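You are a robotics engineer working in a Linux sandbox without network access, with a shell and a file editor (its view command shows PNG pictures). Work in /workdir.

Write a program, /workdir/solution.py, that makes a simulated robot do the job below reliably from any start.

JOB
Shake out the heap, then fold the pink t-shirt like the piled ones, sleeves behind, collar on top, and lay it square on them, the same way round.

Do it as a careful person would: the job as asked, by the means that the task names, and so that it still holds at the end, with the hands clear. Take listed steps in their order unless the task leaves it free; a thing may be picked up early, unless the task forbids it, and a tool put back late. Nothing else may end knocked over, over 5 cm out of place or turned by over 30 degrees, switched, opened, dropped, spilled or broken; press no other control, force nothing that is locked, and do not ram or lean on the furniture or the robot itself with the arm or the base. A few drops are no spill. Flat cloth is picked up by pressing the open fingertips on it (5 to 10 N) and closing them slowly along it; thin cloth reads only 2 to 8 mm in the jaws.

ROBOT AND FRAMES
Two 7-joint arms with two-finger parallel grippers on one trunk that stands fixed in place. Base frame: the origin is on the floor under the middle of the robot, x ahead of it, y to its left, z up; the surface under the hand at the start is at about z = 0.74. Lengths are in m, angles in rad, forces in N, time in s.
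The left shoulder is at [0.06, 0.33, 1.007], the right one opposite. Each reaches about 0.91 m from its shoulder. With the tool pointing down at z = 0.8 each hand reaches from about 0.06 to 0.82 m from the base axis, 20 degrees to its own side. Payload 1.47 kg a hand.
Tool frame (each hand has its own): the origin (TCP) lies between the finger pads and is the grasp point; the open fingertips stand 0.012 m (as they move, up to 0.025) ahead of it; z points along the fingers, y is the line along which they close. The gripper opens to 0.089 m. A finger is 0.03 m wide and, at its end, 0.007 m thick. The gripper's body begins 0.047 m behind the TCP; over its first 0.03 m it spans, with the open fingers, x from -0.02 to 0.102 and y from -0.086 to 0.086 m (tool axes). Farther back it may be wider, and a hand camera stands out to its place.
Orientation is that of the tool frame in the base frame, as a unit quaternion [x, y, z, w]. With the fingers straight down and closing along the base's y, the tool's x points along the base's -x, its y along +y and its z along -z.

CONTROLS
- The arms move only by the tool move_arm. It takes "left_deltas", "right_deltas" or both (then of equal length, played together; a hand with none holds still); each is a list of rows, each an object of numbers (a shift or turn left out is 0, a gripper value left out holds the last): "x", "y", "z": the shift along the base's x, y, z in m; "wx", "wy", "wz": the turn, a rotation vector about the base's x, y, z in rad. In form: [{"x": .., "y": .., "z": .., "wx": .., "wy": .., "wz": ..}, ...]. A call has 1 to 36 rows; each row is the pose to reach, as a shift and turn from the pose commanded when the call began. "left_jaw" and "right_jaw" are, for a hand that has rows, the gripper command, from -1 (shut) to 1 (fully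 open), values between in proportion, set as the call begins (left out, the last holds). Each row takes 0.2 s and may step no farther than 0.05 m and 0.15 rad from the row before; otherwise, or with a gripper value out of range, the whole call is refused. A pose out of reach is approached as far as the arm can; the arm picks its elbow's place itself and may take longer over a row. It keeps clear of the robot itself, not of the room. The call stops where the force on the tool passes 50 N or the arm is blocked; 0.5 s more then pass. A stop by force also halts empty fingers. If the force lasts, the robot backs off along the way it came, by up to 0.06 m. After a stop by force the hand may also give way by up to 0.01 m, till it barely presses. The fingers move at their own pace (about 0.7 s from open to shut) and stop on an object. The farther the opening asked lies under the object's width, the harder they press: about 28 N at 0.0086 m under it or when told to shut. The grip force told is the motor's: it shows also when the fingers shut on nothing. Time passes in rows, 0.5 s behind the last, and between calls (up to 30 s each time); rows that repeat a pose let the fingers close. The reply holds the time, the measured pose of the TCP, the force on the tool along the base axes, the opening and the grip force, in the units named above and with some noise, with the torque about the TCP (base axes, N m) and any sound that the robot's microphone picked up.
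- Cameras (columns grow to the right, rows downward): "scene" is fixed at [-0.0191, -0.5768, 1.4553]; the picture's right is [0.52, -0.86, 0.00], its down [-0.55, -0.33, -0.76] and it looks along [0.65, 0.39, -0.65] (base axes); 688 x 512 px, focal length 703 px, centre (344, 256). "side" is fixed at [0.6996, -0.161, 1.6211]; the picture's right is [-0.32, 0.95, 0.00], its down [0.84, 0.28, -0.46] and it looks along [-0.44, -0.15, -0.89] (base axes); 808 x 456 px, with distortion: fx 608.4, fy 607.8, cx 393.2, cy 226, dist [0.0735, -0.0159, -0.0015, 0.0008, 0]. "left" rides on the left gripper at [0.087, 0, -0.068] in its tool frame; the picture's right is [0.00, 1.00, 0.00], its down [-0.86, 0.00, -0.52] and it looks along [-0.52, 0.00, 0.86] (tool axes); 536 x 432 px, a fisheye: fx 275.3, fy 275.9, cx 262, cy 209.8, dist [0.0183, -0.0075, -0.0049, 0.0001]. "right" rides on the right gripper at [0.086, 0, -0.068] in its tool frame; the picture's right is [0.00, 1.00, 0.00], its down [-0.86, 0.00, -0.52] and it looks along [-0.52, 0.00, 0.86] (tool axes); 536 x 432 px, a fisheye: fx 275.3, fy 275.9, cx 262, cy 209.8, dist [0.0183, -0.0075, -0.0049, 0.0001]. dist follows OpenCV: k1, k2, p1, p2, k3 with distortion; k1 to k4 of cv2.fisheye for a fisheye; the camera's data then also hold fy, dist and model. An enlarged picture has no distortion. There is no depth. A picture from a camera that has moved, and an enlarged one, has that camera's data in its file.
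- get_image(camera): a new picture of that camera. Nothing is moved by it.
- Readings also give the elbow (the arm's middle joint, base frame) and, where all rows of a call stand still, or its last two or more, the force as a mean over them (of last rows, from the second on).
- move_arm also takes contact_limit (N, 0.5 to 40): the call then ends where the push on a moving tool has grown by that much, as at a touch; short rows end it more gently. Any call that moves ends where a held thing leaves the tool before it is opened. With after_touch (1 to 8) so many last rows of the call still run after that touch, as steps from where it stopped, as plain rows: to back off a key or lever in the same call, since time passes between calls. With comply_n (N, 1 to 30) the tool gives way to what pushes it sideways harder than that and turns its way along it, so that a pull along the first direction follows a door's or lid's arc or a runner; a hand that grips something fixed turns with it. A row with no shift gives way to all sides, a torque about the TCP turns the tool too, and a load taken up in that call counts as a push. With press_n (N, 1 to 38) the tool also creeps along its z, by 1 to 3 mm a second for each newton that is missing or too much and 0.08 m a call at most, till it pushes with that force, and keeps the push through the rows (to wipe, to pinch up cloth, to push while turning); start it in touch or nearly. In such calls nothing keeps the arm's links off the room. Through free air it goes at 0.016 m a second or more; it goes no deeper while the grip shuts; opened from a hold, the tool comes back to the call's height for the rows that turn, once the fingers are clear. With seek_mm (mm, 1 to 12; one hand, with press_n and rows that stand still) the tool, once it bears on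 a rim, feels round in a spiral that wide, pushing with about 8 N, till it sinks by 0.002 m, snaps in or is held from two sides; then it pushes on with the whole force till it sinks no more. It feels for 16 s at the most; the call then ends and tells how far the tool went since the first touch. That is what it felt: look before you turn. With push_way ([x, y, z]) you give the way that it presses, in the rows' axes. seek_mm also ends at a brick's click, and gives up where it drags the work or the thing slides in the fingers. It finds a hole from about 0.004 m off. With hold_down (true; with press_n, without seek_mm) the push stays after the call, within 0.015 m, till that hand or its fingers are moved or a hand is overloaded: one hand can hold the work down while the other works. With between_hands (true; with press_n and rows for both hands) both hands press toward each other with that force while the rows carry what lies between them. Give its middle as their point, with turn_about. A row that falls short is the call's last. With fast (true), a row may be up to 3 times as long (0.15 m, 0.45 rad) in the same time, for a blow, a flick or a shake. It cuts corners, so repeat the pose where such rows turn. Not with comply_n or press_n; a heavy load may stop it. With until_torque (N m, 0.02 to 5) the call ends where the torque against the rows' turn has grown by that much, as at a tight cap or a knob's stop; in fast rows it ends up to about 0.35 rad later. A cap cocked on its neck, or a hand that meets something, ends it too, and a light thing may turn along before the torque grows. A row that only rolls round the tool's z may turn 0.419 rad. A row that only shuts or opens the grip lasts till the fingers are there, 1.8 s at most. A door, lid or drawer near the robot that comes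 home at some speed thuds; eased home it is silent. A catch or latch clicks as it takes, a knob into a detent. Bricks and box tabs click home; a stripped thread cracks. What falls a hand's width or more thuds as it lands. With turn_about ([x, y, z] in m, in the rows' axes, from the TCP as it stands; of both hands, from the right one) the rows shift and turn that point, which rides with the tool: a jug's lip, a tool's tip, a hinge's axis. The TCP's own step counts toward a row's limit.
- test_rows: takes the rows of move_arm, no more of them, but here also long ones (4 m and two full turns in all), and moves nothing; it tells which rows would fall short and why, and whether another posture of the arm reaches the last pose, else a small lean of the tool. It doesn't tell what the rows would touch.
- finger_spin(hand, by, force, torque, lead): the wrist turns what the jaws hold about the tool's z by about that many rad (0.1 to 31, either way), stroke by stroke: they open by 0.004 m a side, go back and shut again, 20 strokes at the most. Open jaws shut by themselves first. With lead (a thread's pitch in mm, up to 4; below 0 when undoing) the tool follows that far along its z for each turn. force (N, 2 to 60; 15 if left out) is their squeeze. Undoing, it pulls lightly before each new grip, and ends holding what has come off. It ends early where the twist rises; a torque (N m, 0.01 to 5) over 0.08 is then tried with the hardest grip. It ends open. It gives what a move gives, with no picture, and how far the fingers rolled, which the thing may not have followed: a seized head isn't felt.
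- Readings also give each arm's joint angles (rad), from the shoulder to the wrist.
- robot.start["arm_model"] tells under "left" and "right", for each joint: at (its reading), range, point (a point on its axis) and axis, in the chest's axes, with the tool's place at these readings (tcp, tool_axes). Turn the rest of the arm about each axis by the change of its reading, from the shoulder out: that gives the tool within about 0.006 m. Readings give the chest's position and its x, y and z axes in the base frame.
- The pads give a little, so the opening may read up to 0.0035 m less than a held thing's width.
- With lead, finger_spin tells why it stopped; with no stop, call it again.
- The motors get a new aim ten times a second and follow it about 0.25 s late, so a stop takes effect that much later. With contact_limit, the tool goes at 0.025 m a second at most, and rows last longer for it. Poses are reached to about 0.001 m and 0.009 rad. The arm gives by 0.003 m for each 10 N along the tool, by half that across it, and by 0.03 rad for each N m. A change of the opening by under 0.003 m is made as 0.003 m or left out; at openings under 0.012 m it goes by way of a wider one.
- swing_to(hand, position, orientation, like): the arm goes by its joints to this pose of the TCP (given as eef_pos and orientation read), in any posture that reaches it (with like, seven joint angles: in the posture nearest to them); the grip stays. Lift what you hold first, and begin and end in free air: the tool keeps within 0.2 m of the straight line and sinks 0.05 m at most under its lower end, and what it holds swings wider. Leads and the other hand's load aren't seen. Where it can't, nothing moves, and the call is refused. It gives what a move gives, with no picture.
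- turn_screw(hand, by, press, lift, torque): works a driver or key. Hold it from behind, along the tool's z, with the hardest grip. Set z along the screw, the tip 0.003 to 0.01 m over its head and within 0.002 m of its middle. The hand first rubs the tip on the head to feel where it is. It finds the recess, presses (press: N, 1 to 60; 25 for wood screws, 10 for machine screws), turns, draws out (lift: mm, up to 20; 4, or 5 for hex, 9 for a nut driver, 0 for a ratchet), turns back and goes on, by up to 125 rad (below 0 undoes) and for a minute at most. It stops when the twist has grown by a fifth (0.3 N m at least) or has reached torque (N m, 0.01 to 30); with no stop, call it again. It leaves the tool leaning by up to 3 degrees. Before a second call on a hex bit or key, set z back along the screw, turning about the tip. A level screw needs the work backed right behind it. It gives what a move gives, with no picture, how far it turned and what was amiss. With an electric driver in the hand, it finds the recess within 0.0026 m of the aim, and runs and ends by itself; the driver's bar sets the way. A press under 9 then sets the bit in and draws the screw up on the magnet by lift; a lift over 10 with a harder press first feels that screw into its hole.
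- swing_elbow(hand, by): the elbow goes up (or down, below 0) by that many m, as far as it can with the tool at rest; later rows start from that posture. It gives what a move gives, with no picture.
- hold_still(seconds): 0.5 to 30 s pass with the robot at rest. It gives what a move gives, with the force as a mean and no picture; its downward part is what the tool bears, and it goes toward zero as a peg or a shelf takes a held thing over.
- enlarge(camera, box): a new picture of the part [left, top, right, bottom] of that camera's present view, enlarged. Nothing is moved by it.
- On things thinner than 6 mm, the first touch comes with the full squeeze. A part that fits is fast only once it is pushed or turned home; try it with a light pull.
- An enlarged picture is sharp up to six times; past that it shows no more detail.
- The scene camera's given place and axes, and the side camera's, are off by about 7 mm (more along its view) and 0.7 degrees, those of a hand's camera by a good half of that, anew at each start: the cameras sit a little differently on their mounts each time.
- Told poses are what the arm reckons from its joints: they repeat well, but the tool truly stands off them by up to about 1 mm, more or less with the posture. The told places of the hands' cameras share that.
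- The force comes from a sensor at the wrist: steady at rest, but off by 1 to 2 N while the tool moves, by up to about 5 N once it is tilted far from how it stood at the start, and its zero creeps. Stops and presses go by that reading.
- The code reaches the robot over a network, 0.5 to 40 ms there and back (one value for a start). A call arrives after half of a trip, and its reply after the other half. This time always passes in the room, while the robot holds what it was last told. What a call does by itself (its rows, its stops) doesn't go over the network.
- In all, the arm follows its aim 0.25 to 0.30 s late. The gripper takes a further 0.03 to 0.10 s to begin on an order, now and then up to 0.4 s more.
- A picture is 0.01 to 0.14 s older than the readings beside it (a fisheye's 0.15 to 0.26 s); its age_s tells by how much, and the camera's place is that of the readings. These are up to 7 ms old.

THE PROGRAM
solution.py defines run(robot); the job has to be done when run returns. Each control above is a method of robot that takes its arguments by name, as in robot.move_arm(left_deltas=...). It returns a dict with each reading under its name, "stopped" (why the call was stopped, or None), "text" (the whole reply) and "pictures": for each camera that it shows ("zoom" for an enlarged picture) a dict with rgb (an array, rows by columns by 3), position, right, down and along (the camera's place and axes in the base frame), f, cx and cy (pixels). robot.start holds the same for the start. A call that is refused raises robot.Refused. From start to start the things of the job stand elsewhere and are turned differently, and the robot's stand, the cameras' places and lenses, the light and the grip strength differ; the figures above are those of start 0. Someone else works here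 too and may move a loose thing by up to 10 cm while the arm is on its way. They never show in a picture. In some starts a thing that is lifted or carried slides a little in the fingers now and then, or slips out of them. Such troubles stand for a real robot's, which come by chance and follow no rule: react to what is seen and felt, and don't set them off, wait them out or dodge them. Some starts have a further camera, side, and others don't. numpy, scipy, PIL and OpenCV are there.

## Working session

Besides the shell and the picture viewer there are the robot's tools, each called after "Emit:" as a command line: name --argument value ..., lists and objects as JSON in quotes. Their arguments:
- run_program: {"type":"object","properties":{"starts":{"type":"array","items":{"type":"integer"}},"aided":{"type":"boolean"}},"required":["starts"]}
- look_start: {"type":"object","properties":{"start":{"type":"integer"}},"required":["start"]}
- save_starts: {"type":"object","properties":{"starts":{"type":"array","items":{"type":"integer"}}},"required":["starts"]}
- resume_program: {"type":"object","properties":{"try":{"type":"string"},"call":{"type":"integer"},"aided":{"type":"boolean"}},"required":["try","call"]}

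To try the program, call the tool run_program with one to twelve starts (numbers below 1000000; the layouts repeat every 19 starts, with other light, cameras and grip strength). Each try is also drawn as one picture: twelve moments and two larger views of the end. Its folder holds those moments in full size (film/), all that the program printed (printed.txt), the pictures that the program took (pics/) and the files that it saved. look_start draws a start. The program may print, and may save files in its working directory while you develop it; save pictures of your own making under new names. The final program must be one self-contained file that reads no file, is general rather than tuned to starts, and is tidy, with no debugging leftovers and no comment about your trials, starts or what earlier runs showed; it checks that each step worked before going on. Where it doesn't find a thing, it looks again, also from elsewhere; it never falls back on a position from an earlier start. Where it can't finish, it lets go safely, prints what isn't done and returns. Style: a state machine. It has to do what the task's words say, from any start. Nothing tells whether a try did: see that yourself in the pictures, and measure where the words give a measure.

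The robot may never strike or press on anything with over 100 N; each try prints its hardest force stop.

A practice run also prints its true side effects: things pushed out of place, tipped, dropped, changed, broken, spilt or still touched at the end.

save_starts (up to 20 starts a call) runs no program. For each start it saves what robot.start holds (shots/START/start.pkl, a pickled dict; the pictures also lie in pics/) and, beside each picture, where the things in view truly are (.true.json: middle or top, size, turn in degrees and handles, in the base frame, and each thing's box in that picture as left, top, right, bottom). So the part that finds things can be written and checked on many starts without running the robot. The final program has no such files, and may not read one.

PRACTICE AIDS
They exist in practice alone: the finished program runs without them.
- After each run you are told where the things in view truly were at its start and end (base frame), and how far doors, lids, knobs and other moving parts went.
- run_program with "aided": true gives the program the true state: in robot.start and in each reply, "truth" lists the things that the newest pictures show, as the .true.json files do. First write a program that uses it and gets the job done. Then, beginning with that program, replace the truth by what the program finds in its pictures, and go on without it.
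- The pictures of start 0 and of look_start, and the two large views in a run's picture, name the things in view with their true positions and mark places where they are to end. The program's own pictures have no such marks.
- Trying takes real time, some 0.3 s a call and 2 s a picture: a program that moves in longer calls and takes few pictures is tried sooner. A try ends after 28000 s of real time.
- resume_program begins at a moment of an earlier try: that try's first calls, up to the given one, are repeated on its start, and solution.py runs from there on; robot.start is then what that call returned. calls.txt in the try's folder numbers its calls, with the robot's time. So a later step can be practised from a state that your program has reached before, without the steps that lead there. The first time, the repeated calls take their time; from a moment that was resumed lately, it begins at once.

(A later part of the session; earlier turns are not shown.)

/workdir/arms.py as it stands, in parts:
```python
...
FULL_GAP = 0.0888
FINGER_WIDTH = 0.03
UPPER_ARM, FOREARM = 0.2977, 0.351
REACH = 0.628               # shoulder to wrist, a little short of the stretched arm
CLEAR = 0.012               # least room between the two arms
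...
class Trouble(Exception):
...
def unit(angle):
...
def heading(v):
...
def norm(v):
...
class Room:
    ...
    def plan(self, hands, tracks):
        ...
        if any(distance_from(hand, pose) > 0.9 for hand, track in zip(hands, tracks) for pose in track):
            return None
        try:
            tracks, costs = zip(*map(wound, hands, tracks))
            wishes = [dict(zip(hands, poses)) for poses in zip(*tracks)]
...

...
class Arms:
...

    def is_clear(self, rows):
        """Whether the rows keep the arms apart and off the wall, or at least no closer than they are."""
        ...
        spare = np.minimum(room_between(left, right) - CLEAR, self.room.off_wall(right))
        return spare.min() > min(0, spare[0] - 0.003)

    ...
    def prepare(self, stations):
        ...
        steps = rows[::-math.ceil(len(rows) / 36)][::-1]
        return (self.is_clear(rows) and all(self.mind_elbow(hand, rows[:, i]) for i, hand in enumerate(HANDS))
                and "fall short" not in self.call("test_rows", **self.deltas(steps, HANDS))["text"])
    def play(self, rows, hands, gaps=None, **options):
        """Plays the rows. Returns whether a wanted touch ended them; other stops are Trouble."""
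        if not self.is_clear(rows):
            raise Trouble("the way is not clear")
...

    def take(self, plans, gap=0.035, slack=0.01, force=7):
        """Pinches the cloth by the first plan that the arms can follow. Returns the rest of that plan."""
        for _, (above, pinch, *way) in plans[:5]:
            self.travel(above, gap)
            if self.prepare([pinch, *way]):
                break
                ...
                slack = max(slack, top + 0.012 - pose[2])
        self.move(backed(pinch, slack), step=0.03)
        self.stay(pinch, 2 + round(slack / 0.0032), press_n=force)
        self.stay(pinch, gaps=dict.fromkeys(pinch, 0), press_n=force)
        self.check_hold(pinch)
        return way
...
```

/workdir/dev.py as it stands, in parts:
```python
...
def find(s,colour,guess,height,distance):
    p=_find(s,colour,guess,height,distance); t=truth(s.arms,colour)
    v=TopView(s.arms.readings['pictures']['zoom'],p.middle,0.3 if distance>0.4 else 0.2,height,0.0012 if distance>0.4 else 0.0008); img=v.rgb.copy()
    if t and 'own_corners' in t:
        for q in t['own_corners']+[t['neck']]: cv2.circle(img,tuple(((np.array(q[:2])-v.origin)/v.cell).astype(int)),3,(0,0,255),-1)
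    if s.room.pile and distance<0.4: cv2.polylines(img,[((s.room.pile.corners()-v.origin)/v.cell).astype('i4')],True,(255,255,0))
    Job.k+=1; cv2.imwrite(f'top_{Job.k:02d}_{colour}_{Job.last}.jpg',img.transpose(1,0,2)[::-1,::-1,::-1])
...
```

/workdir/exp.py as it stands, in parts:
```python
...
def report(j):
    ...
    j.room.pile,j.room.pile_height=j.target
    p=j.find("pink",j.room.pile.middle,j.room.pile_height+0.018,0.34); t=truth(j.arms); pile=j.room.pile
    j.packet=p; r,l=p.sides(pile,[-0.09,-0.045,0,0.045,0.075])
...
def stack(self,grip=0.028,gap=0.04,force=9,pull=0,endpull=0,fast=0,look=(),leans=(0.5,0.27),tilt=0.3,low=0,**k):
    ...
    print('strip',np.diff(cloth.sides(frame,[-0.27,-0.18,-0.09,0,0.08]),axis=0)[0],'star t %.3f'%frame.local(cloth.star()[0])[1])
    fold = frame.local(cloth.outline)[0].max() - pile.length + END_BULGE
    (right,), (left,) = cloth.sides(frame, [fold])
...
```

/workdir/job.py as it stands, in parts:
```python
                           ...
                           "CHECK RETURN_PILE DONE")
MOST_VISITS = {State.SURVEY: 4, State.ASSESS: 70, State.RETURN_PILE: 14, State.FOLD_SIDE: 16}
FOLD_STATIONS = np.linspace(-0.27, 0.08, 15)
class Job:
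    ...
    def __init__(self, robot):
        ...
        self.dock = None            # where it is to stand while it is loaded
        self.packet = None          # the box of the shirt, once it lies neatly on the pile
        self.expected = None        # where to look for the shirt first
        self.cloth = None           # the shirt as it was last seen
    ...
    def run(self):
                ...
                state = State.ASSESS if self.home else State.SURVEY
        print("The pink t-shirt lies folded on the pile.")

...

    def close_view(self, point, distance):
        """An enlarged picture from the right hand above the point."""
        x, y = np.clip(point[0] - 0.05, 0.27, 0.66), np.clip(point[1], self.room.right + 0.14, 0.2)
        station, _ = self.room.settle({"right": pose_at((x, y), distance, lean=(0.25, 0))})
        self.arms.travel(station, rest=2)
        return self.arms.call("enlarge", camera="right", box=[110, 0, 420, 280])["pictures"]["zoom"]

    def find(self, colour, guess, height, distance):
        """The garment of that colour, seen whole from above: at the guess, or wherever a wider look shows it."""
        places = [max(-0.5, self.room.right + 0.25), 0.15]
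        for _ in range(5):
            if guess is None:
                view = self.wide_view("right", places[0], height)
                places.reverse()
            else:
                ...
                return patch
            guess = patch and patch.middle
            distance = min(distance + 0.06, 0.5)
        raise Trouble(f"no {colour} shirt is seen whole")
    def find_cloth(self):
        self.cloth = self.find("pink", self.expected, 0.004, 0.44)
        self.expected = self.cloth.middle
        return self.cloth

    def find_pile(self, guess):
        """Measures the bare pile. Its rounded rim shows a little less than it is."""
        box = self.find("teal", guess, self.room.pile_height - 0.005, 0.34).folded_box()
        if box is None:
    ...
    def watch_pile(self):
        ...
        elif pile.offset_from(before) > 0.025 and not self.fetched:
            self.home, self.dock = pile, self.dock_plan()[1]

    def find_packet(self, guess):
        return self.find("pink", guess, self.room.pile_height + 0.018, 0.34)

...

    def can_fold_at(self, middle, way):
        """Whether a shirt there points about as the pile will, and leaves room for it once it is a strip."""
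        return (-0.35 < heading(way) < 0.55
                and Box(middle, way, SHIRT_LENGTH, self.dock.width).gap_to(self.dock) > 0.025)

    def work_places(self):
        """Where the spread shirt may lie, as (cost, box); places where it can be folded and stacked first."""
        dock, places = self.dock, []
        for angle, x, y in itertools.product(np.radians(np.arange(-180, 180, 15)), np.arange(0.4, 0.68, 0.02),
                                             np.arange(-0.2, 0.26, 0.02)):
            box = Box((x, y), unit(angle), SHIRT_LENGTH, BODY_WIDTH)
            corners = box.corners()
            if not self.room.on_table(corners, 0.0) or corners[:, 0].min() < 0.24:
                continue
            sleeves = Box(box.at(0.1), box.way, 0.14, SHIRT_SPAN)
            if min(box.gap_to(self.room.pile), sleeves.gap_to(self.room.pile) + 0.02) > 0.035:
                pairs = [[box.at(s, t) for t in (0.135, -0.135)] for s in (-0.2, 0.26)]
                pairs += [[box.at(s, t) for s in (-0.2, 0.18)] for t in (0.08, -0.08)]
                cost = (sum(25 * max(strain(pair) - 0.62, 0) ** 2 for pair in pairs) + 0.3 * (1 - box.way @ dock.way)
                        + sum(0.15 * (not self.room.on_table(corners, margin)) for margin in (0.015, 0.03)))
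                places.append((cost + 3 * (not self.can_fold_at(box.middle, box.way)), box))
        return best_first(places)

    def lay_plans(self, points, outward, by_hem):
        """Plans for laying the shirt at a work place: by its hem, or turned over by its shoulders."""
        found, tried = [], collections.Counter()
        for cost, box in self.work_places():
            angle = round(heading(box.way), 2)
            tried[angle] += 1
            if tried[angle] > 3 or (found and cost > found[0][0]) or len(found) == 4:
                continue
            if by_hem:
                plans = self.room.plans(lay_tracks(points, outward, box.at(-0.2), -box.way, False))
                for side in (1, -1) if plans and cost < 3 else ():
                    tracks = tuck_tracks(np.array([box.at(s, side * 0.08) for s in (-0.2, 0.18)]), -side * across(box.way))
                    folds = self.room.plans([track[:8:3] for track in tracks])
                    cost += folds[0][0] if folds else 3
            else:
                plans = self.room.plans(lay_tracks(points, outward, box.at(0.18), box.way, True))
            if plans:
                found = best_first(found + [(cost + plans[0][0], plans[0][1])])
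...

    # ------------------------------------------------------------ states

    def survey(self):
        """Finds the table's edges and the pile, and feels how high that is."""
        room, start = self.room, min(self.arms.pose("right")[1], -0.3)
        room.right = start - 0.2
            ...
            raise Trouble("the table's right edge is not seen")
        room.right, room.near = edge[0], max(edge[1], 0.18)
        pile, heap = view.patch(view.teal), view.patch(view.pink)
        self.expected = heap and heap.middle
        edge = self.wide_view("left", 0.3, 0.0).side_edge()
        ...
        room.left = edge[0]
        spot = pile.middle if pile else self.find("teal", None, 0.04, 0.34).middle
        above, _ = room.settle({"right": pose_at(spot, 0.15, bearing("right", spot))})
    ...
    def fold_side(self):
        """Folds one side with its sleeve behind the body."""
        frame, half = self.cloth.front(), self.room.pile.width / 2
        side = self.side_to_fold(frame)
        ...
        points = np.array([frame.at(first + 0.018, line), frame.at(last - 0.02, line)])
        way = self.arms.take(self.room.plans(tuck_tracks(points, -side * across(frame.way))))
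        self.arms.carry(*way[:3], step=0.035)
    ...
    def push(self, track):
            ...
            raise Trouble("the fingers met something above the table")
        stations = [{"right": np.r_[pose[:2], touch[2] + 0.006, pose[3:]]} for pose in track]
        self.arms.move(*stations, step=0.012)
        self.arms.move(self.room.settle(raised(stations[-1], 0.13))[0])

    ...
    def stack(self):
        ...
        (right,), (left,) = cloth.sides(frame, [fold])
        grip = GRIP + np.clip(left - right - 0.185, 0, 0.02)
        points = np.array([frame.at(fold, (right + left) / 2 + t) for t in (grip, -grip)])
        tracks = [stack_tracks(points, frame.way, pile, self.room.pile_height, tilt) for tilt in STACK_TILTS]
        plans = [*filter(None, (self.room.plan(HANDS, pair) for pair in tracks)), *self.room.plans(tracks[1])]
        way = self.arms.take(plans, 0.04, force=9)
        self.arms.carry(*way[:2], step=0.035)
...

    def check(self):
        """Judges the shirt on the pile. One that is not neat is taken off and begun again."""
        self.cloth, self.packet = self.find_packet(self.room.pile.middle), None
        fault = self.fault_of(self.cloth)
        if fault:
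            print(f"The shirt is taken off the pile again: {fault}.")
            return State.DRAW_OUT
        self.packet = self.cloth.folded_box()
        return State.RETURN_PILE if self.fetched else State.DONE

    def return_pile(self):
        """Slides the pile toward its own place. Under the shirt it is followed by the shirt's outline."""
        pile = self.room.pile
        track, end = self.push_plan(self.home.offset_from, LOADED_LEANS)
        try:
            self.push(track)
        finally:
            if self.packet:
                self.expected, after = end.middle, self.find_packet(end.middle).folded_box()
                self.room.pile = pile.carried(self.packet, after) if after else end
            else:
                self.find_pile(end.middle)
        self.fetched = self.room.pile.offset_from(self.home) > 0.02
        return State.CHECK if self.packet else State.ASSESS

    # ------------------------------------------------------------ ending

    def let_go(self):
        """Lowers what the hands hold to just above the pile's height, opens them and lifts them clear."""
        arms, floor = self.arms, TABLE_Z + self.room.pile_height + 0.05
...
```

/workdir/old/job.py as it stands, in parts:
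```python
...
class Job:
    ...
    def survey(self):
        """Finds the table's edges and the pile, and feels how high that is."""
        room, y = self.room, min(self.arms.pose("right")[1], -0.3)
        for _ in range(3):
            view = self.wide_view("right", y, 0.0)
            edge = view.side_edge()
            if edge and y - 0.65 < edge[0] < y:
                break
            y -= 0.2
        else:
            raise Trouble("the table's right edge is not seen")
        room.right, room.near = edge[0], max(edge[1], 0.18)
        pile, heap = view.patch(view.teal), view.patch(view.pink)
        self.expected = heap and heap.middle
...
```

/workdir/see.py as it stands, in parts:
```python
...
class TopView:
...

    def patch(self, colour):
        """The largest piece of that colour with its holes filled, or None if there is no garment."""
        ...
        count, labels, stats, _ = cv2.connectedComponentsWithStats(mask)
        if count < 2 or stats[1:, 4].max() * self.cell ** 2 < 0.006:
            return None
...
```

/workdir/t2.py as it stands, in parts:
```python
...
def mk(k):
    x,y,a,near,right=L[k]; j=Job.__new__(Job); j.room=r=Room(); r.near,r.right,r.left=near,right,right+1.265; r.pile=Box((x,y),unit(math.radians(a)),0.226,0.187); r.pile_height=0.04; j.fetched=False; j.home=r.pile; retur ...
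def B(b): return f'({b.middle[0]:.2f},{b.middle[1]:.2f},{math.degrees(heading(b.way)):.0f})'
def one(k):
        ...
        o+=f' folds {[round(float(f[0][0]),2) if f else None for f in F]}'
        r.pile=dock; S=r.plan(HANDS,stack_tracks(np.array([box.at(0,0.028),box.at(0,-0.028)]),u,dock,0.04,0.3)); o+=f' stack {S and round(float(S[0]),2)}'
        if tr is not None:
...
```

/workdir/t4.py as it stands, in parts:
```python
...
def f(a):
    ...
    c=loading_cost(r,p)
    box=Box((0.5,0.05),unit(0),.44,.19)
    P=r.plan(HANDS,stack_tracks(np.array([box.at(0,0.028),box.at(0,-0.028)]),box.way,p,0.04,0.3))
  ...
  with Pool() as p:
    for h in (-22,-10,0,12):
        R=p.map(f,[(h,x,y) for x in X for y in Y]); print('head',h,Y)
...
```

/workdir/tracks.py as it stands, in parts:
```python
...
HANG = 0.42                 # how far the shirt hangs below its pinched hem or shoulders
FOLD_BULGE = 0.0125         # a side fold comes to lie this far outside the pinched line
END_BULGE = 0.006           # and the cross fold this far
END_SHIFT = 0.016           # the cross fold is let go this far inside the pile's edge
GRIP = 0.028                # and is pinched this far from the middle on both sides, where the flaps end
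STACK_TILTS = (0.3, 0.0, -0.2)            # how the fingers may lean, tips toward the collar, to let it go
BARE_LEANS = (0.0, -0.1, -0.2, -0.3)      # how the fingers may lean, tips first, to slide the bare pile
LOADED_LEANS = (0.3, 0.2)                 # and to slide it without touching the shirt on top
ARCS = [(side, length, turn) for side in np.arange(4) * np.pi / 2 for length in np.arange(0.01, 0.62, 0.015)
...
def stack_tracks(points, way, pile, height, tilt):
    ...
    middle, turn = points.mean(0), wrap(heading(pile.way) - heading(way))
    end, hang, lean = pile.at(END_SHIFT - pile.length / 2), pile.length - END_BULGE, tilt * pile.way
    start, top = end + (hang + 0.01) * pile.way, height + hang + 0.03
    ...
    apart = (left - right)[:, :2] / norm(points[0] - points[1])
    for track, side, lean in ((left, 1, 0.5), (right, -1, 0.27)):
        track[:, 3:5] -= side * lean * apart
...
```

```bash
cd /workdir && python - <<'E'
s=open('tracks.py').read()
s=s.replace("GRIP = 0.028 ","GRIP = 0.048 ").replace("((left, 1, 0.5), (right, -1, 0.27))","((left, 1, 0.25), (right, -1, 0.15))")
open('tracks.py','w').write(s)
E
cat > t8.py <<'E'
from t2 import *
def f(a):
    k,u,y=a; j=mk(k); r=j.room; way=unit(math.radians(u))
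    x=r.near+0.22*way[0]+0.15*abs(way[1])-float(sys.argv[2])*(abs(u)>5)
    x=max(x,0.46)
    box=Box((x,y),way,.44,.32); sl=Box(box.at(0.1), box.way, 0.14, SHIRT_SPAN)
    g=min(box.gap_to(r.pile), sl.gap_to(r.pile) + 0.02)
    F=[r.plans(tuck_tracks(np.array([box.at(s, side * 0.08) for s in (-0.2, 0.18)]), -side * across(box.way))) for side in (1,-1)]
    dock=Box((max(r.near+0.12,0.45),-0.25),unit(-0.07),.229,.189); r.pile=dock
    S=r.plan(HANDS,stack_tracks(np.array([box.at(0,GRIP),box.at(0,-GRIP)]),way,dock,0.04,0.3))
    return ('*' if g<0.035 else ' ')+' '.join(['%.1f'%f[0][0] if f else ' - ' for f in F]+['%.1f'%S[0] if S else ' - '])
if __name__=='__main__':
    Y=[-0.05,0,0.05,0.1,0.15,0.2]
    with Pool() as p:
        for k in map(int,sys.argv[1].split(',')):
            print('layout',k,Y)
            for u in (-40,-30,-20,-10,0,10,20,30,40): print('%3d'%u,' |'.join(p.map(f,[(k,u,y) for y in Y])),flush=True)
E
time python t8.py 8,18,7 0.01
```

```text
layout 8 [-0.05, 0, 0.05, 0.1, 0.15, 0.2]
-40 * -  0.0  -  |* -  0.0 0.8 |* -  0.1 0.8 |  -  0.1  -  |  -  0.3  -  |  -   -   - 
-30 * -  0.1 0.6 |* -  0.1 0.6 |  -  0.2 0.6 |  -  0.3 0.7 |  -  0.5 0.7 |  -   -  0.8
-20 * -  0.1 0.5 |* -  0.2 0.5 |  -  0.2 0.5 |  -  0.4 0.6 |  -  0.7 0.6 |  -   -  0.6
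-10 *1.1 0.2 0.4 |*1.5 0.2 0.4 | 1.6 0.3 0.5 | 1.8 0.5 0.5 |  -  0.8 0.5 |  -  1.1 0.6
  0 *0.5 0.5 0.4 |*0.5 0.5 0.4 | 0.5 0.5 0.4 | 0.7 0.6 0.4 | 1.1 0.5 0.5 |  -  0.5 0.5
 10 *0.3 1.6 0.3 | 0.2 1.4 0.3 | 0.2 1.1 0.4 | 0.3 0.6 0.4 | 0.3 0.5 0.4 | 0.6 0.4 0.5
 20 *0.2  -  0.3 | 0.2  -  0.3 | 0.1  -  0.3 | 0.1 0.9 0.3 | 0.1 0.6  -  | 0.2 0.5  - 
 30 *0.2  -  0.4 |*0.1  -  0.4 | 0.1  -  0.4 | 0.0 1.3  -  | 0.0 0.7  -  | 0.0 0.5  - 
 40 *0.1  -  0.5 |*0.0  -  0.5 | 0.0  -  0.6 | 0.0  -   -  | 0.0 0.7  -  | 0.0 0.5  - 
layout 18 [-0.05, 0, 0.05, 0.1, 0.15, 0.2]
-40 *0.4 0.0 0.7 |*0.9 0.0 0.8 |* -  0.0  -  |  -  0.0  -  |  -  0.0  -  |  -  0.1  - 
-30 *0.5 0.0 0.6 |*0.9 0.0 0.7 |* -  0.0 0.7 |  -  0.1 0.7 |  -  0.1 0.8 |  -  0.3  - 
-20 *0.4 0.0 0.5 |*0.7 0.0 0.6 |  -  0.1 0.6 |  -  0.1 0.6 |  -  0.2 0.7 |  -  0.4 0.7
-10 *0.3 0.0 0.5 |*0.6 0.0 0.5 | 1.0 0.1 0.5 |  -  0.1 0.5 |  -  0.3 0.6 |  -  0.5 0.6
  0 *0.1 0.2 0.4 |*0.2 0.2 0.4 | 0.2 0.1 0.4 | 0.3 0.2 0.5 |  -  0.1 0.5 |  -  0.2 0.5
 10 *0.1 1.0 0.4 | 0.0 0.6 0.4 | 0.0 0.3 0.4 | 0.1 0.2 0.4 | 0.1 0.1 0.4 | 0.3 0.1 0.5
 20 *0.1  -  0.4 |*0.0 0.7 0.4 | 0.0 0.4 0.4 | 0.0 0.3 0.4 | 0.0 0.2 0.4 | 0.1 0.1 0.4
 30 *0.0  -  0.4 |*0.0 0.9 0.4 | 0.0 0.5 0.4 | 0.0 0.3 0.4 | 0.0 0.2 0.4 | 0.0 0.2  - 
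 40 *0.0  -   -  |*0.0 0.9 0.5 |*0.0 0.4 0.4 | 0.0 0.2 0.4 | 0.0 0.2  -  | 0.0 0.1  - 
layout 7 [-0.05, 0, 0.05, 0.1, 0.15, 0.2]
-40 *0.1 0.0 0.7 |*0.2 0.0 0.8 |*0.6 0.0  -  |* -  0.0  -  |* -  0.0  -  |  -  0.0  - 
-30 *0.2 0.0 0.6 |*0.3 0.0 0.7 |*0.7 0.0 0.7 |* -  0.0 0.8 |* -  0.0  -  |  -  0.1  - 
-20 *0.2 0.0 0.5 |*0.3 0.0 0.6 |*0.6 0.0 0.6 |* -  0.0 0.7 |* -  0.1 0.7 |  -  0.2 0.7
-10 *0.1 0.0 0.5 |*0.3 0.0 0.5 |*0.5 0.0 0.5 |* -  0.0 0.6 |  -  0.1 0.6 |  -  0.2 0.6
  0 *0.0 0.1 0.4 |*0.1 0.1 0.4 |*0.1 0.0 0.5 |*0.2 0.1 0.5 | 0.3 0.0 0.5 |  -  0.1 0.5
 10 *0.0 0.5 0.4 |*0.0 0.3 0.4 |*0.0 0.1 0.4 |*0.0 0.1 0.4 | 0.1 0.0 0.4 | 0.2 0.0 0.5
 20 *0.0 0.6 0.4 |*0.0 0.3 0.4 |*0.0 0.2 0.4 |*0.0 0.1 0.4 |*0.0 0.1 0.4 | 0.0 0.0 0.4
 30 *0.0 0.7 0.4 |*0.0 0.3 0.4 |*0.0 0.2 0.4 |*0.0 0.1 0.4 |*0.0 0.1 0.4 | 0.0 0.1 0.4
 40 *0.0 0.6  -  |*0.0 0.2 0.5 |*0.0 0.1 0.5 |*0.0 0.1 0.4 |*0.0 0.1 0.4 | 0.0 0.1  - 
real	1m35.215s
user	2m41.307s
sys	0m17.222s
```

```bash
cd /workdir && sed -i 's/box.at(0,0.028),box.at(0,-0.028)/box.at(0,GRIP),box.at(0,-GRIP)/' t2.py t4.py t6.py && sed -i 's/Box((0.5,0.05),unit(0),.44,.19)/Box((0.5,0.08),unit(0.17),.44,.19)/; s/for h in (-22,-10,0,12)/for h in (-22,-8,12)/' t4.py && python t4.py
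```

```text
head -22 [-0.12, -0.18, -0.24, -0.3, -0.36]
0.33  -    -    | 0.09 32 4-0 | 0.16 42 4-1 | 0.20 41 21 | 0.22 51 21 
0.39 0.02 32 42 | 0.05 42 41 | 0.10 41 30 | 0.13 51 31 | 0.18 51 31 
0.45 0.02 32 32 | 0.04 41 32 | 0.08 41 41 | 0.14 51 32 | 0.23 61 32 
0.51 0.05 41 32 | 0.07 41 32 | 0.13 51 32 | 0.22 61 32 |  -    -    
0.57 0.09 31 32 | 0.14 31 32 | 0.23 61 32 |  -    -    |  -    -    
0.63 0.18 42 32 | 0.28 22 32 |  -    -    |  -    -    |  -    -    
0.69 0.40 14 32 |  -    -    |  -    -    |  -    -    |  -    -    
head -8 [-0.12, -0.18, -0.24, -0.3, -0.36]
0.33 0.07 32 40 | 0.11 32 3-0 | 0.16 32 21 | 0.15 42 31 | 0.11 52 24 
0.39 0.03 32 41 | 0.05 32 31 | 0.07 42 32 | 0.08 52 32 | 0.09 62 32 
0.45 0.02 32 32 | 0.03 42 32 | 0.04 42 32 | 0.07 52 32 | 0.13 62 32 
0.51 0.03 32 32 | 0.04 42 32 | 0.07 52 32 | 0.13 62 32 | 0.23 82 32 
0.57 0.06 42 32 | 0.09 52 32 | 0.14 52 32 | 0.24 62 32 |  -    -    
0.63 0.14 32 32 | 0.19 62 32 | 0.30 72 32 |  -    -    |  -    -    
0.69 0.30 63 32 | 0.45  -    |  -    -    |  -    -    |  -    -    
head 12 [-0.12, -0.18, -0.24, -0.3, -0.36]
0.33  -    -    |  -    -    |  -    -    |  -    -    |  -    -    
0.39  -    -    |  -    -    |  -    -    |  -    -    |  -    -    
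0.45 0.02 32 32 | 0.02 32 32 |  -    -    |  -    -    |  -    -    
0.51 0.02 32 32 | 0.02 42 32 | 0.03 42 32 | 0.06  -    |  -    -    
0.57 0.03 42 32 | 0.04 42 32 | 0.07 61 32 | 0.11 61 32 | 0.23 101 32 
0.63 0.09 52 32 | 0.11 61 32 | 0.17 81 32 | 0.27 101 32 |  -    -    
0.69 0.23 50 32 | 0.26 82 32 | 0.39 91 32 |  -    -    |  -    -    
11.71118450164795
```

```bash
cd /workdir && sed -n '/== spread \[76/,$p' runs/039_start103/log.txt | cut -c1-200 | sed -n 12,24p; ls runs/039_start103/pics | grep png | tr '\n' ' '; python - <<'E'
import cv2,glob
from vis import sheet
F=sorted(glob.glob('runs/039_start103/pics/*zoom.png'))[-8:-4]
F2=sorted(glob.glob('runs/039_start13/pics/*right.png'))[1:5]
sheet([cv2.imread(f)[:,:,::-1] for f in F+F2],4,'v/a.jpg',(330,280),[f[-13:] for f in F+F2])
E
grep -m12 "t=" runs/039_start13/log.txt | cut -c1-200
```

```text
  [90 t=137.0] l[0.42  0.273 0.84 ] [ 0. -0.  0.] F[0. 0. 0.] g0.0276 | r[0.421 0.007 0.84 ] [ 0. -0. -0.] F[1. 1. 0.] g0.0279 E [-0.26  1.28] 
  [92 t=139.0] l[0.36  0.399 1.05 ] [-0.  0. -0.] F[ 0. -0. -0.] g0.0276 | r[0.64 0.14 1.18] [0.6 0.3 0. ] F[0. 1. 1.] g0.0887 E [-0.21  1.24] 
  [95 t=140.7] l[0.36 0.4  1.05] [0. 0. 0.] F[ 0. -0.  0.] g0.0276 | r[0.608 0.153 1.24 ] [ 0.7  0.3 -0. ] F[-0.  1.  2.] g0.0887 E [-0.21  1.25] 
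  [98 t=142.2] l[0.36 0.4  1.05] [-0. -0.  0.] F[ 0.  0. -0.] g0.0276 | r[0.613 0.154 1.24 ] [0.7 0.5 0. ] F[0. 1. 2.] g0.0887 E [-0.23  1.26] 
  [101 t=143.6] l[0.36  0.399 1.05 ] [ 0.  0. -0.] F[ 0. -0. -0.] g0.0276 | r[0.626 0.156 1.24 ] [ 0.7  0.4 -0. ] F[0. 1. 2.] g0.0887 E [-0.22  1.26] 
  [104 t=145.0] l[0.36 0.4  1.05] [0. 0. 0.] F[ 0. -0.  0.] g0.0276 | r[0.629 0.156 1.24 ] [0.7 0.5 0. ] F[0. 1. 2.] g0.0887 E [-0.22  1.25] 
!! ASSESS: no pink shirt is seen whole
  [106 t=146.6] l[0.36 0.4  1.05] [-0. -0.  0.] F[ 0. -0.  0.] g0.0395 | r[0.629 0.156 1.24 ] [0.7 0.5 0. ] F[-0.  1.  2.] g0.0887 E [-0.22  1.25] 
  [107 t=147.4] l[0.36 0.4  1.05] [-0. -0.  0.] F[ 0. -0.  0.] g0.0395 | r[0.629 0.156 1.24 ] [0.7 0.5 0. ] F[0. 1. 2.] g0.0887 E [-0.22  1.25] 
  [109 t=148.8] l[0.36 0.4  1.05] [ 0.  0. -0.] F[ 0. -0.  0.] g0.0395 | r[0.641 0.14  1.18 ] [ 0.6  0.3 -0. ] F[0. 1. 1.] g0.0887 E [-0.21  1.24] 
  [112 t=150.2] l[0.36  0.399 1.05 ] [ 0. -0.  0.] F[ 0.  0. -0.] g0.0395 | r[0.609 0.152 1.24 ] [0.7 0.3 0. ] F[0. 1. 2.] g0.0887 E [-0.2   1.25] 
  [115 t=151.6] l[0.36 0.4  1.05] [-0. -0.  0.] F[ 0. -0. -0.] g0.0395 | r[0.614 0.155 1.24 ] [0.7 0.5 0. ] F[0. 1. 2.] g0.0887 E [-0.23  1.26] 
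  [118 t=152.9] l[0.36 0.4  1.05] [ 0.  0. -0.] F[ 0. -0. -0.] g0.0395 | r[0.626 0.154 1.24 ] [ 0.7  0.4 -0. ] F[0. 1. 2.] g0.0887 E [-0.23  1.26] 
000_left.png 000_right.png 000_scene.png 000_side.png 006_right.png 009_left.png 019_zoom.png 022_zoom.png 035_zoom.png 053_zoom.png 074_zoom.png 094_zoom.png 098_zoom.png 115_zoom.png 118_zoom.png 122_zoom.png 125_zoom.png 128_zoom.png 133_zoom.png 137_zoom.png 140_zoom.png 143_zoom.png 146_zoom.png 151_zoom.png 155_zoom.png 158_zoom.png 161_zoom.png 164_zoom.png 169_zoom.png 173_zoom.png 176_zoom.png 179_zoom.png 182_zoom.png == survey [0] t=0.0
  [2 t=3.9] l[0.36 0.4  1.05] [-0. -0. -0.] F[-0.  0. -0.] g0.0888 | r[ 0.4   -0.386  1.2  ] [0.3 0.  0. ] F[ 0. -0. -0.] g0.0 E [-0.31  1.27] 
  [5 t=5.9] l[0.361 0.4   1.05 ] [-0. -0.  0.] F[ 0.  0. -0.] g0.0888 | r[ 0.399 -0.286  1.2  ] [0.3 0.  0. ] F[-0. -0. -0.] g0.0 E [-0.3   1.27] 
  [8 t=7.4] l[0.359 0.4   1.05 ] [0. 0. 0.] F[-0.  0. -0.] g0.0888 | r[ 0.4   -0.447  1.2  ] [ 0.3  0.  -0. ] F[ 0. -0. -0.] g0.0 E [-0.32  1.28] 
  [10 t=9.1] l[0.359 0.4   1.05 ] [0. 0. 0.] F[-0.  0. -0.] g0.0888 | r[ 0.4   -0.447  1.2  ] [ 0.3  0.  -0. ] F[ 0. -0. -0.] g0.04 E [-0.32  1.28] 
  [11 t=9.9] l[0.359 0.4   1.05 ] [0. 0. 0.] F[-0.  0. -0.] g0.0888 | r[ 0.4   -0.447  1.2  ] [ 0.3  0.  -0. ] F[ 0. -0.  0.] g0.04 E [-0.32  1.28] 
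== survey [11] t=9.9
  [13 t=11.1] l[0.36  0.4   1.051] [-0. -0. -0.] F[ 0. -0. -0.] g0.0888 | r[ 0.4   -0.447  1.2  ] [ 0.3  0.  -0. ] F[ 0. -0. -0.] g0.0 E [-0.32  1.28] 
  [16 t=12.7] l[0.36  0.4   1.049] [ 0. -0.  0.] F[ 0. -0. -0.] g0.0888 | r[ 0.399 -0.347  1.2  ] [ 0.4 -0.   0. ] F[ 0. -0. -0.] g0.0 E [-0.3   1.27] 
  [19 t=14.2] l[0.36 0.4  1.05] [ 0.  0. -0.] F[ 0. -0. -0.] g0.0888 | r[ 0.401 -0.508  1.2  ] [0.4 0.  0. ] F[ 0. -0. -0.] g0.0 E [-0.32  1.29] 
  [21 t=15.8] l[0.36  0.401 1.05 ] [ 0.  0. -0.] F[ 0. -0. -0.] g0.0888 | r[ 0.401 -0.508  1.2  ] [0.4 0.  0. ] F[ 0. -0. -0.] g0.04 E [-0.32  1.29] 
  [22 t=16.6] l[0.36  0.401 1.05 ] [ 0.  0. -0.] F[ 0. -0. -0.] g0.0888 | r[ 0.401 -0.508  1.2  ] [0.4 0.  0. ] F[ 0. -0. -0.] g0.04 E [-0.32  1.29] 
```

View /workdir/v/a.jpg

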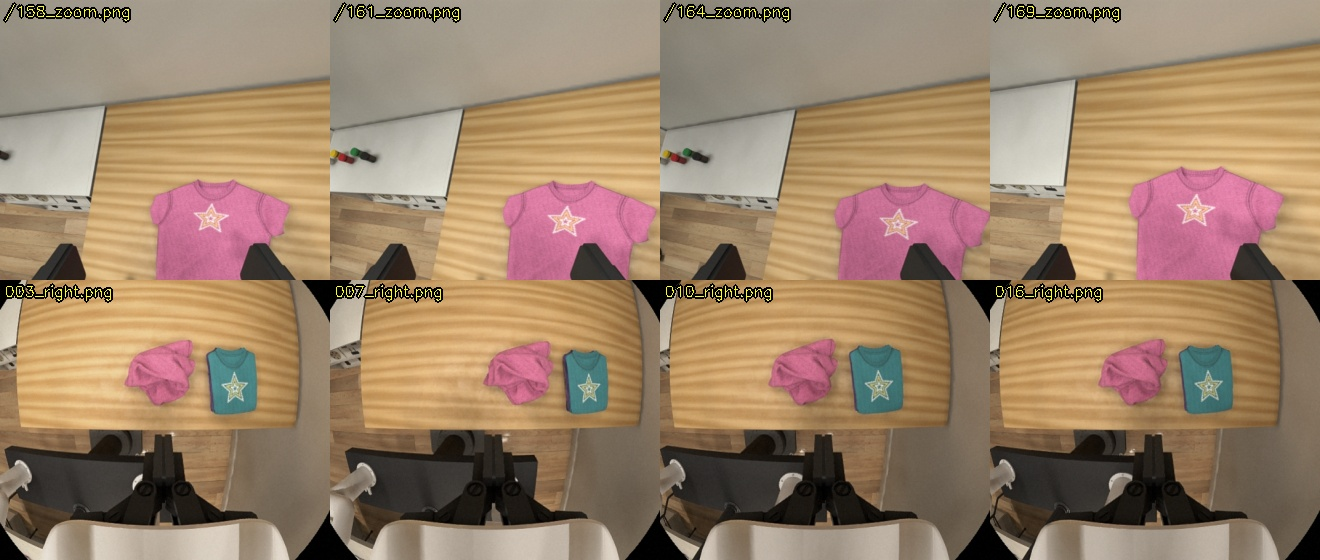

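```bash
cd /workdir && python - <<'E'
s=open('job.py').read()
def sub(a,b,new):
    global s
    i=s.index(a); j=s.index(b,i); s=s[:i]+new+s[j:]
def rep(a,b):
    global s
    assert a in s,a
    s=s.replace(a,b)

sub('    def close_view','    def find(self','''    def close_view(self, point, distance):
        """An enlarged picture from the right hand's camera above the point, or slantwise if that is out of reach."""
        point = np.array([max(point[0], 0.33), max(point[1], self.room.right + 0.14)])
        outward = unit(bearing("right", point))
        for slant in np.arange(0, 0.75, 0.05):
            pose = pose_at(point - distance * math.sin(slant) * outward, distance * math.cos(slant),
                           lean=slant * outward + [0.25, 0])
            pose = shifted(pose, -rotation_of(pose).apply(CAMERA))
            if self.room.fit("right", pose[None])[0][0]:
                break
        self.arms.travel({"right": pose}, rest=2)
        return self.arms.call("enlarge", camera="right", box=[110, 0, 420, 252])["pictures"]["zoom"]

''')
rep('''            guess = patch and patch.middle
            distance = min(distance + 0.06, 0.5)''','''            guess = patch and patch.box(unit(0)).middle
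            distance = min(distance + 0.05, 0.66)''')
rep('self.expected, 0.004, 0.44)','self.expected, 0.004, 0.57)')
rep('self.room.pile_height - 0.005, 0.34)','self.room.pile_height - 0.005, 0.45)')
rep('self.room.pile_height + 0.018, 0.34)','self.room.pile_height + 0.018, 0.45)')
rep('None, 0.04, 0.34)','None, 0.04, 0.45)')
rep('self.expected = self.cloth.middle\n','self.expected = self.cloth.box(unit(0)).middle\n')

sub('    def can_fold_at','    # ------------------------------------------------------------ states','''    def can_fold_at(self, middle, way):
        """Whether a shirt there points about as the pile will, and leaves room for it once it is a strip."""
        return (-0.35 < heading(way) < 0.6
                and Box(middle, way, SHIRT_LENGTH, self.dock.width).gap_to(self.dock) > 0.025)

    def place_cost(self, box):
        """How awkward it is to have the spread shirt there; 3 more if it cannot be folded there."""
        room, corners = self.room, box.corners()
        sleeves = Box(box.at(0.1), box.way, 0.14, SHIRT_SPAN)
        if (not room.on_table(corners, -0.005) or corners[:, 0].min() < 0.24
                or min(box.gap_to(room.pile), sleeves.gap_to(room.pile) + 0.02) < 0.035):
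            return np.inf
        cost = 0.3 * (1 - box.way[0]) + sum(0.1 * (not room.on_table(corners, margin)) for margin in (0.01, 0.025))
        nearest = corners[:, 0].min() < max(room.near + 0.05, 0.27)
        if nearest and -0.2 < heading(box.way) < 0.4 and self.can_fold_at(box.at(0, -0.015), box.way):
            for side in (1, -1):
                askew = Box(box.middle, unit(heading(box.way) - side * 0.08), box.length, box.width)
                points = np.array([askew.at(s, side * 0.08) for s in (-0.2, 0.18)])
                plans = room.plans([track[:8:3] for track in tuck_tracks(points, -side * across(askew.way))])
                cost += plans[0][0] if plans else 1.5
            return cost + 0.2 * abs(box.middle[1] - self.dock.middle[1] - 0.3)
        return cost + 3 + sum(25 * max(strain([box.at(s, t) for t in (0.135, -0.135)]) - 0.62, 0) ** 2
                              for s in (-0.2, 0.26))

    def lay_plans(self, points, outward, by_hem):
        """Plans for laying the shirt at the best places: by its hem, or turned over by its shoulders."""
        if self.places is None:
            boxes = [Box((x, y), unit(angle), SHIRT_LENGTH, BODY_WIDTH) for angle in np.radians(np.arange(-180, 180, 10))
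                     for x in np.arange(0.4, 0.69, 0.02) for y in np.arange(-0.2, 0.24, 0.025)]
            self.places = best_first((self.place_cost(box), box) for box in boxes)
        found, tried = [], collections.Counter()
        for cost, box in self.places:
            angle = round(heading(box.way), 2)
            tried[angle] += 1
            if cost > (found[0][0] if found else 20) or len(found) == 4:
                break
            if tried[angle] <= 3:
                end, way = (box.at(-0.2), -box.way) if by_hem else (box.at(0.18), box.way)
                plans = self.room.plans(lay_tracks(points, outward, end, way, not by_hem))
                found = best_first(found + [(cost + 0.3 * price, plan) for price, plan in plans[:1]])
        return found

    def overhangs(self, frame):
        """By how much the shirt's left (1) and right (-1) edges lie outside the wanted strip, along its length."""
        right, left = self.cloth.sides(frame, FOLD_STATIONS)
        half = self.room.pile.width / 2 + np.polyval(STRIP_TAPER, FOLD_STATIONS)
        return {1: left - half, -1: -right - half}

    def side_to_fold(self, frame):
        """Which side of the shirt is to be folded, 1 for the left, -1 the right or 0; None if one is too narrow."""
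        over = self.overhangs(frame)
        if min(over[1].min(), over[-1].min()) < -0.036:
            return None
        side = max(over, key=lambda side: over[side].max())
        return side if over[side].max() > 0.022 or (over[1] + over[-1]).max() > 0.024 else 0

''')

sub('        room, start = self.room, min(','        room.right, room.near = edge[0]','''        room, y = self.room, min(self.arms.pose("right")[1], -0.3)
        for _ in range(3):
            room.right = y - 0.2
            view = self.wide_view("right", y, 0.0)
            edge, pile = view.side_edge(), view.patch(view.teal)
            if edge and y - 0.7 < edge[0] < y:
                break
            y = pile.middle[1] + 0.05 if pile and pile.middle[1] < y - 0.1 else y + 0.08
        else:
            raise Trouble("the table's right edge is not seen")
''')
rep("        pile, heap = view.patch(view.teal), view.patch(view.pink)\n","        heap = view.patch(view.pink)\n")
rep("self.home, self.dock = pile, self.dock_plan()[1]","self.home, self.dock, self.places = pile, self.dock_plan()[1], None")
rep("        self.packet = None          # the box","        self.places = None          # where the shirt may be spread, the best first\n        self.packet = None          # the box")

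sub('        frame, half = self.cloth.front(), self.room.pile.width / 2','        way = self.arms.take(self.room.plans(tuck_tracks','''        frame = self.cloth.front()
        side = self.side_to_fold(frame)
        other = self.overhangs(frame)[-side]
        line = np.array(STRIP_TAPER) + [0, self.room.pile.width / 2]
        if other.max() > 0.03:
            line[1] -= UNROLL
        else:
            line += [0, FOLD_INSET] - np.polyfit(FOLD_STATIONS, other + UNROLL, 1) / 2
        ends = self.cloth.ends(frame, side * line[1])
        points = np.array([frame.at(s, side * np.polyval(line, s)) for s in (ends[0] + 0.018, ends[1] - 0.02)])
''')
rep('''        grip = GRIP + np.clip(left - right - 0.185, 0, 0.02)
        points = np.array([frame.at(fold, (right + left) / 2 + t) for t in (grip, -grip)])''','''        points = np.array([frame.at(fold, (right + left) / 2 + t) for t in (GRIP, -GRIP)])''')
rep('way = self.arms.take(plans, 0.04, force=9)','way = self.arms.take(plans, 0.04, force=9, least=0.0043)')
rep("fold = frame.local(cloth.outline)[0].max() - pile.length + END_BULGE","fold = frame.local(cloth.outline)[0].max() - pile.length")

rep("touch[2] + 0.006","touch[2] + 0.0025")
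rep("        self.arms.move(*stations, step=0.012)\n","        if self.arms.move(*stations, step=0.012, contact_limit=20):\n            raise Trouble(\"the pile does not slide\")\n")

rep('''        return None

    def check(self):''','''        bare = packet.view.patch(packet.view.teal & ~packet.mask, 0.0005)
        if bare and box.distance(bare.points).max() > 0.03:
            return "it does not cover the pile"
        return None

    def check(self):''')
sub('    def check(self):','    # ------------------------------------------------------------ ending','''    def check(self):
        """Judges the shirt on the pile. One that is not neat is taken off and begun again, while tries are left."""
        self.cloth, self.packet = self.find_packet(self.room.pile.middle), None
        self.fault = self.fault_of(self.cloth)
        if self.fault and self.visits[State.STACK] < MOST_VISITS[State.STACK]:
            print(f"The shirt is taken off the pile again: {self.fault}.")
            return State.DRAW_OUT
        self.packet = self.cloth.folded_box() or self.room.pile
        return State.RETURN_PILE if self.fetched else State.DONE

    def return_pile(self):
        """Slides the pile toward its own place. Under the shirt it is followed by the shirt's outline."""
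        if not self.packet:
            self.watch_pile()
        pile = self.room.pile
        track, end = self.push_plan(self.home.offset_from, LOADED_LEANS)
        try:
            self.push(track)
        finally:
            if self.packet:
                self.expected, after = end.middle, self.find_packet(end.middle).folded_box()
                self.room.pile = pile.carried(self.packet, after) if after else end
            else:
                self.find_pile(end.middle)
        pile = self.room.pile
        self.fetched = norm(pile.middle - self.home.middle) > 0.02 or pile.way @ self.home.way < math.cos(0.25)
        return State.CHECK if self.packet else State.ASSESS

''')
rep('''        print("The pink t-shirt lies folded on the pile.")''','''        print(f"Not done: the pink t-shirt lies on the pile, but {self.fault}." if self.fault
              else "The pink t-shirt lies folded on the pile.")''')
rep("        self.expected = None        #","        self.fault = None           # what was not neat about it at the last check\n        self.expected = None        #")
rep("State.FOLD_SIDE: 16}","State.FOLD_SIDE: 16, State.STACK: 5}")
open('job.py','w').write(s)

s=open('tracks.py').read()
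rep("FOLD_BULGE = 0.0125         # a side fold comes to lie this far outside the pinched line\nEND_BULGE = 0.006           # and the cross fold this far\n",
"STRIP_TAPER = (0.018, -0.0055)            # the strip's edges off the pile's, as a line in s: its ends open when it hangs\nUNROLL = 0.015              # the first side fold rolls outward by this much while the second is made\nFOLD_INSET = 0.004          # and the second comes to lie this far inside the pinched line\n")
rep("pile.length - END_BULGE, tilt","pile.length, tilt")
rep("END_SHIFT = 0.016 ","END_SHIFT = 0.014 ")
rep("LOADED_LEANS = (0.3, 0.2)  ","LOADED_LEANS = (0.15, 0.05)")
open('tracks.py','w').write(s)

s=open('see.py').read()
rep("def patch(self, colour):","def patch(self, colour, least=0.006):")
rep("self.cell ** 2 < 0.006:","self.cell ** 2 < least:")
open('see.py','w').write(s)

s=open('arms.py').read()
rep("FINGER_WIDTH = 0.03\n","FINGER_WIDTH = 0.03\nCAMERA = (0.087, 0, -0.093)               # a hand's camera, in tool axes from the fingertips\n")
rep("def is_clear(self, rows):","def is_clear(self, rows, margin):")
rep("return spare.min() > min(0, spare[0] - 0.003)","return spare.min() > min(margin, spare[0] - 0.003)")
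rep("return (self.is_clear(rows) and","return (self.is_clear(rows, 0) and")
rep("if not self.is_clear(rows):","if not self.is_clear(rows, -0.008):")
rep("def take(self, plans, gap=0.035, slack=0.01, force=7):","def take(self, plans, gap=0.035, slack=0.01, force=7, least=0.0):")
rep('''Returns the rest of that plan."""''','''Returns the rest of that plan.

        A pinch that reads less than least has missed some layers and is made again.
        """''')
rep('''        self.move(backed(pinch, slack), step=0.03)
        self.stay(pinch, 2 + round(slack / 0.0032), press_n=force)
        self.stay(pinch, gaps=dict.fromkeys(pinch, 0), press_n=force)
''','''        for attempt in range(3):
            if attempt:
                self.stay(pinch, gaps=dict.fromkeys(pinch, gap))
            self.move(backed(pinch, slack), step=0.03)
            self.stay(pinch, 2 + round(slack / 0.0032), press_n=force + attempt)
            self.stay(pinch, gaps=dict.fromkeys(pinch, 0), press_n=force + attempt)
            if min(map(self.gap, pinch)) >= least:
                break
''')
open('arms.py','w').write(s)
s=open('dev.py').read()
s=s.replace('distance>0.4','distance>0.5').replace('distance<0.4','distance<0.5')
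open('dev.py','w').write(s)
s=open('t2.py').read()
s=s.replace('j.fetched=False;','j.fetched=False; j.places=None;')
open('t2.py','w').write(s)
E
sed -i 's/ + END_BULGE//; s/0.018,0.34)/0.018,0.45)/' exp.py; time python t2.py
```

```text
0 (0.44,-0.63,1) dock (0.45,-0.25,-3) 0.04 lean 0.0 t0 place (0.52,0.05,10) [0.26, 0.29] t28 folds [0.02, 0.15] stack 0.42 back 0.000
1 (0.40,-0.80,-31) dock (0.52,-0.21,9) 0.03 lean 0.0 t1 place (0.46,-0.03,0) [3.17] t3 folds [0.02, 0.03] stack 0.51 back 0.000
2 (0.35,-0.23,9) dock (0.35,-0.33,-7) 0.09 lean 0.0 t2 place (0.50,0.10,10) [0.21, 0.25] t18 folds [0.03, 0.05] stack 0.55 back 0.000
3 (0.34,-0.56,10) dock (0.33,-0.25,-6) 0.16 lean 0.0 t0 place (0.46,-0.00,0) [0.16, 0.16] t23 folds [0.02, 0.02] stack 0.63 back 0.000
4 (0.61,-0.31,1) dock (0.61,-0.12,-3) 0.10 lean 0.0 t0 place (0.58,0.15,10) [0.96] t13 folds [0.2, 0.2] stack 0.31 back 0.000
5 (0.46,-0.33,-9) dock (0.46,-0.33,-9) 0.11 lean 9.0 t0 place (0.52,0.07,10) [0.26, 0.26] t41 folds [0.02, 0.11] stack 0.43
6 (0.44,-0.24,-6) dock (0.44,-0.24,-6) 0.04 lean 9.0 t0 place (0.50,0.10,10) [0.19, 0.23] t15 folds [0.03, 0.05] stack 0.41
7 (0.46,-0.20,-4) dock (0.46,-0.20,-4) 0.03 lean 9.0 t0 place (0.56,0.15,10) [0.57, 0.62] t14 folds [0.13, 0.12] stack 0.39
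8 (0.68,-0.34,10) dock (0.63,-0.10,14) 0.09 lean 0.0 t0 place (0.64,0.17,-10) [2.99, 3.12] t6 folds [None, 1.27] stack 0.59 back 0.000
9 (0.56,-0.26,13) dock (0.56,-0.26,13) 0.07 lean 9.0 t0 place (0.54,0.12,10) [0.46, 0.46] t29 folds [0.07, 0.1] stack 0.57
10 (0.45,-0.70,1) dock (0.46,-0.25,-3) 0.04 lean 0.0 t0 place (0.52,0.05,0) [0.56, 0.59] t13 folds [0.11, 0.06] stack 0.46 back 0.000
11 (0.56,-0.75,23) dock (0.48,-0.24,-5) 0.05 lean 0.3 t0 place (0.52,0.05,0) [0.56, 0.59] t15 folds [0.11, 0.06] stack 0.43 back 0.000
12 (0.48,-0.70,30) dock (0.39,-0.26,-6) 0.07 lean 0.0 t0 place (0.48,-0.00,0) [0.29, 0.31] t26 folds [0.03, 0.03] stack 0.5 back 0.000
13 (0.46,-0.64,5) dock (0.45,-0.25,-3) 0.04 lean 0.0 t0 place (0.52,0.05,10) [0.26, 0.29] t33 folds [0.02, 0.15] stack 0.41 back 0.000
14 (0.47,-0.23,-20) dock (0.47,-0.23,-20) 0.08 lean 9.0 t0 place (0.52,0.12,10) [0.28, 0.32] t28 folds [0.05, 0.06] stack 0.33
15 (0.55,-0.71,21) dock (0.47,-0.25,-3) 0.04 lean 0.2 t0 place (0.52,0.05,0) [0.56, 0.58] t21 folds [0.11, 0.06] stack 0.45 back 0.000
16 (0.50,-0.74,-8) dock (0.54,-0.19,0) 0.05 lean 0.0 t0 place (0.50,0.05,0) [0.53, 0.55] t7 folds [0.07, 0.03] stack 0.43 back 0.000
17 (0.50,-0.64,-11) dock (0.54,-0.19,1) 0.05 lean 0.0 t0 place (0.52,0.07,10) [0.45, 0.45] t13 folds [0.02, 0.11] stack 0.38 back 0.000
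18 (0.61,-0.35,-21) dock (0.62,-0.10,15) 0.08 lean 0.0 t0 place (0.58,0.15,10) [0.97] t15 folds [0.2, 0.2] stack 0.46 back 0.000
real	3m29.460s
user	6m5.121s
sys	0m44.196s
```

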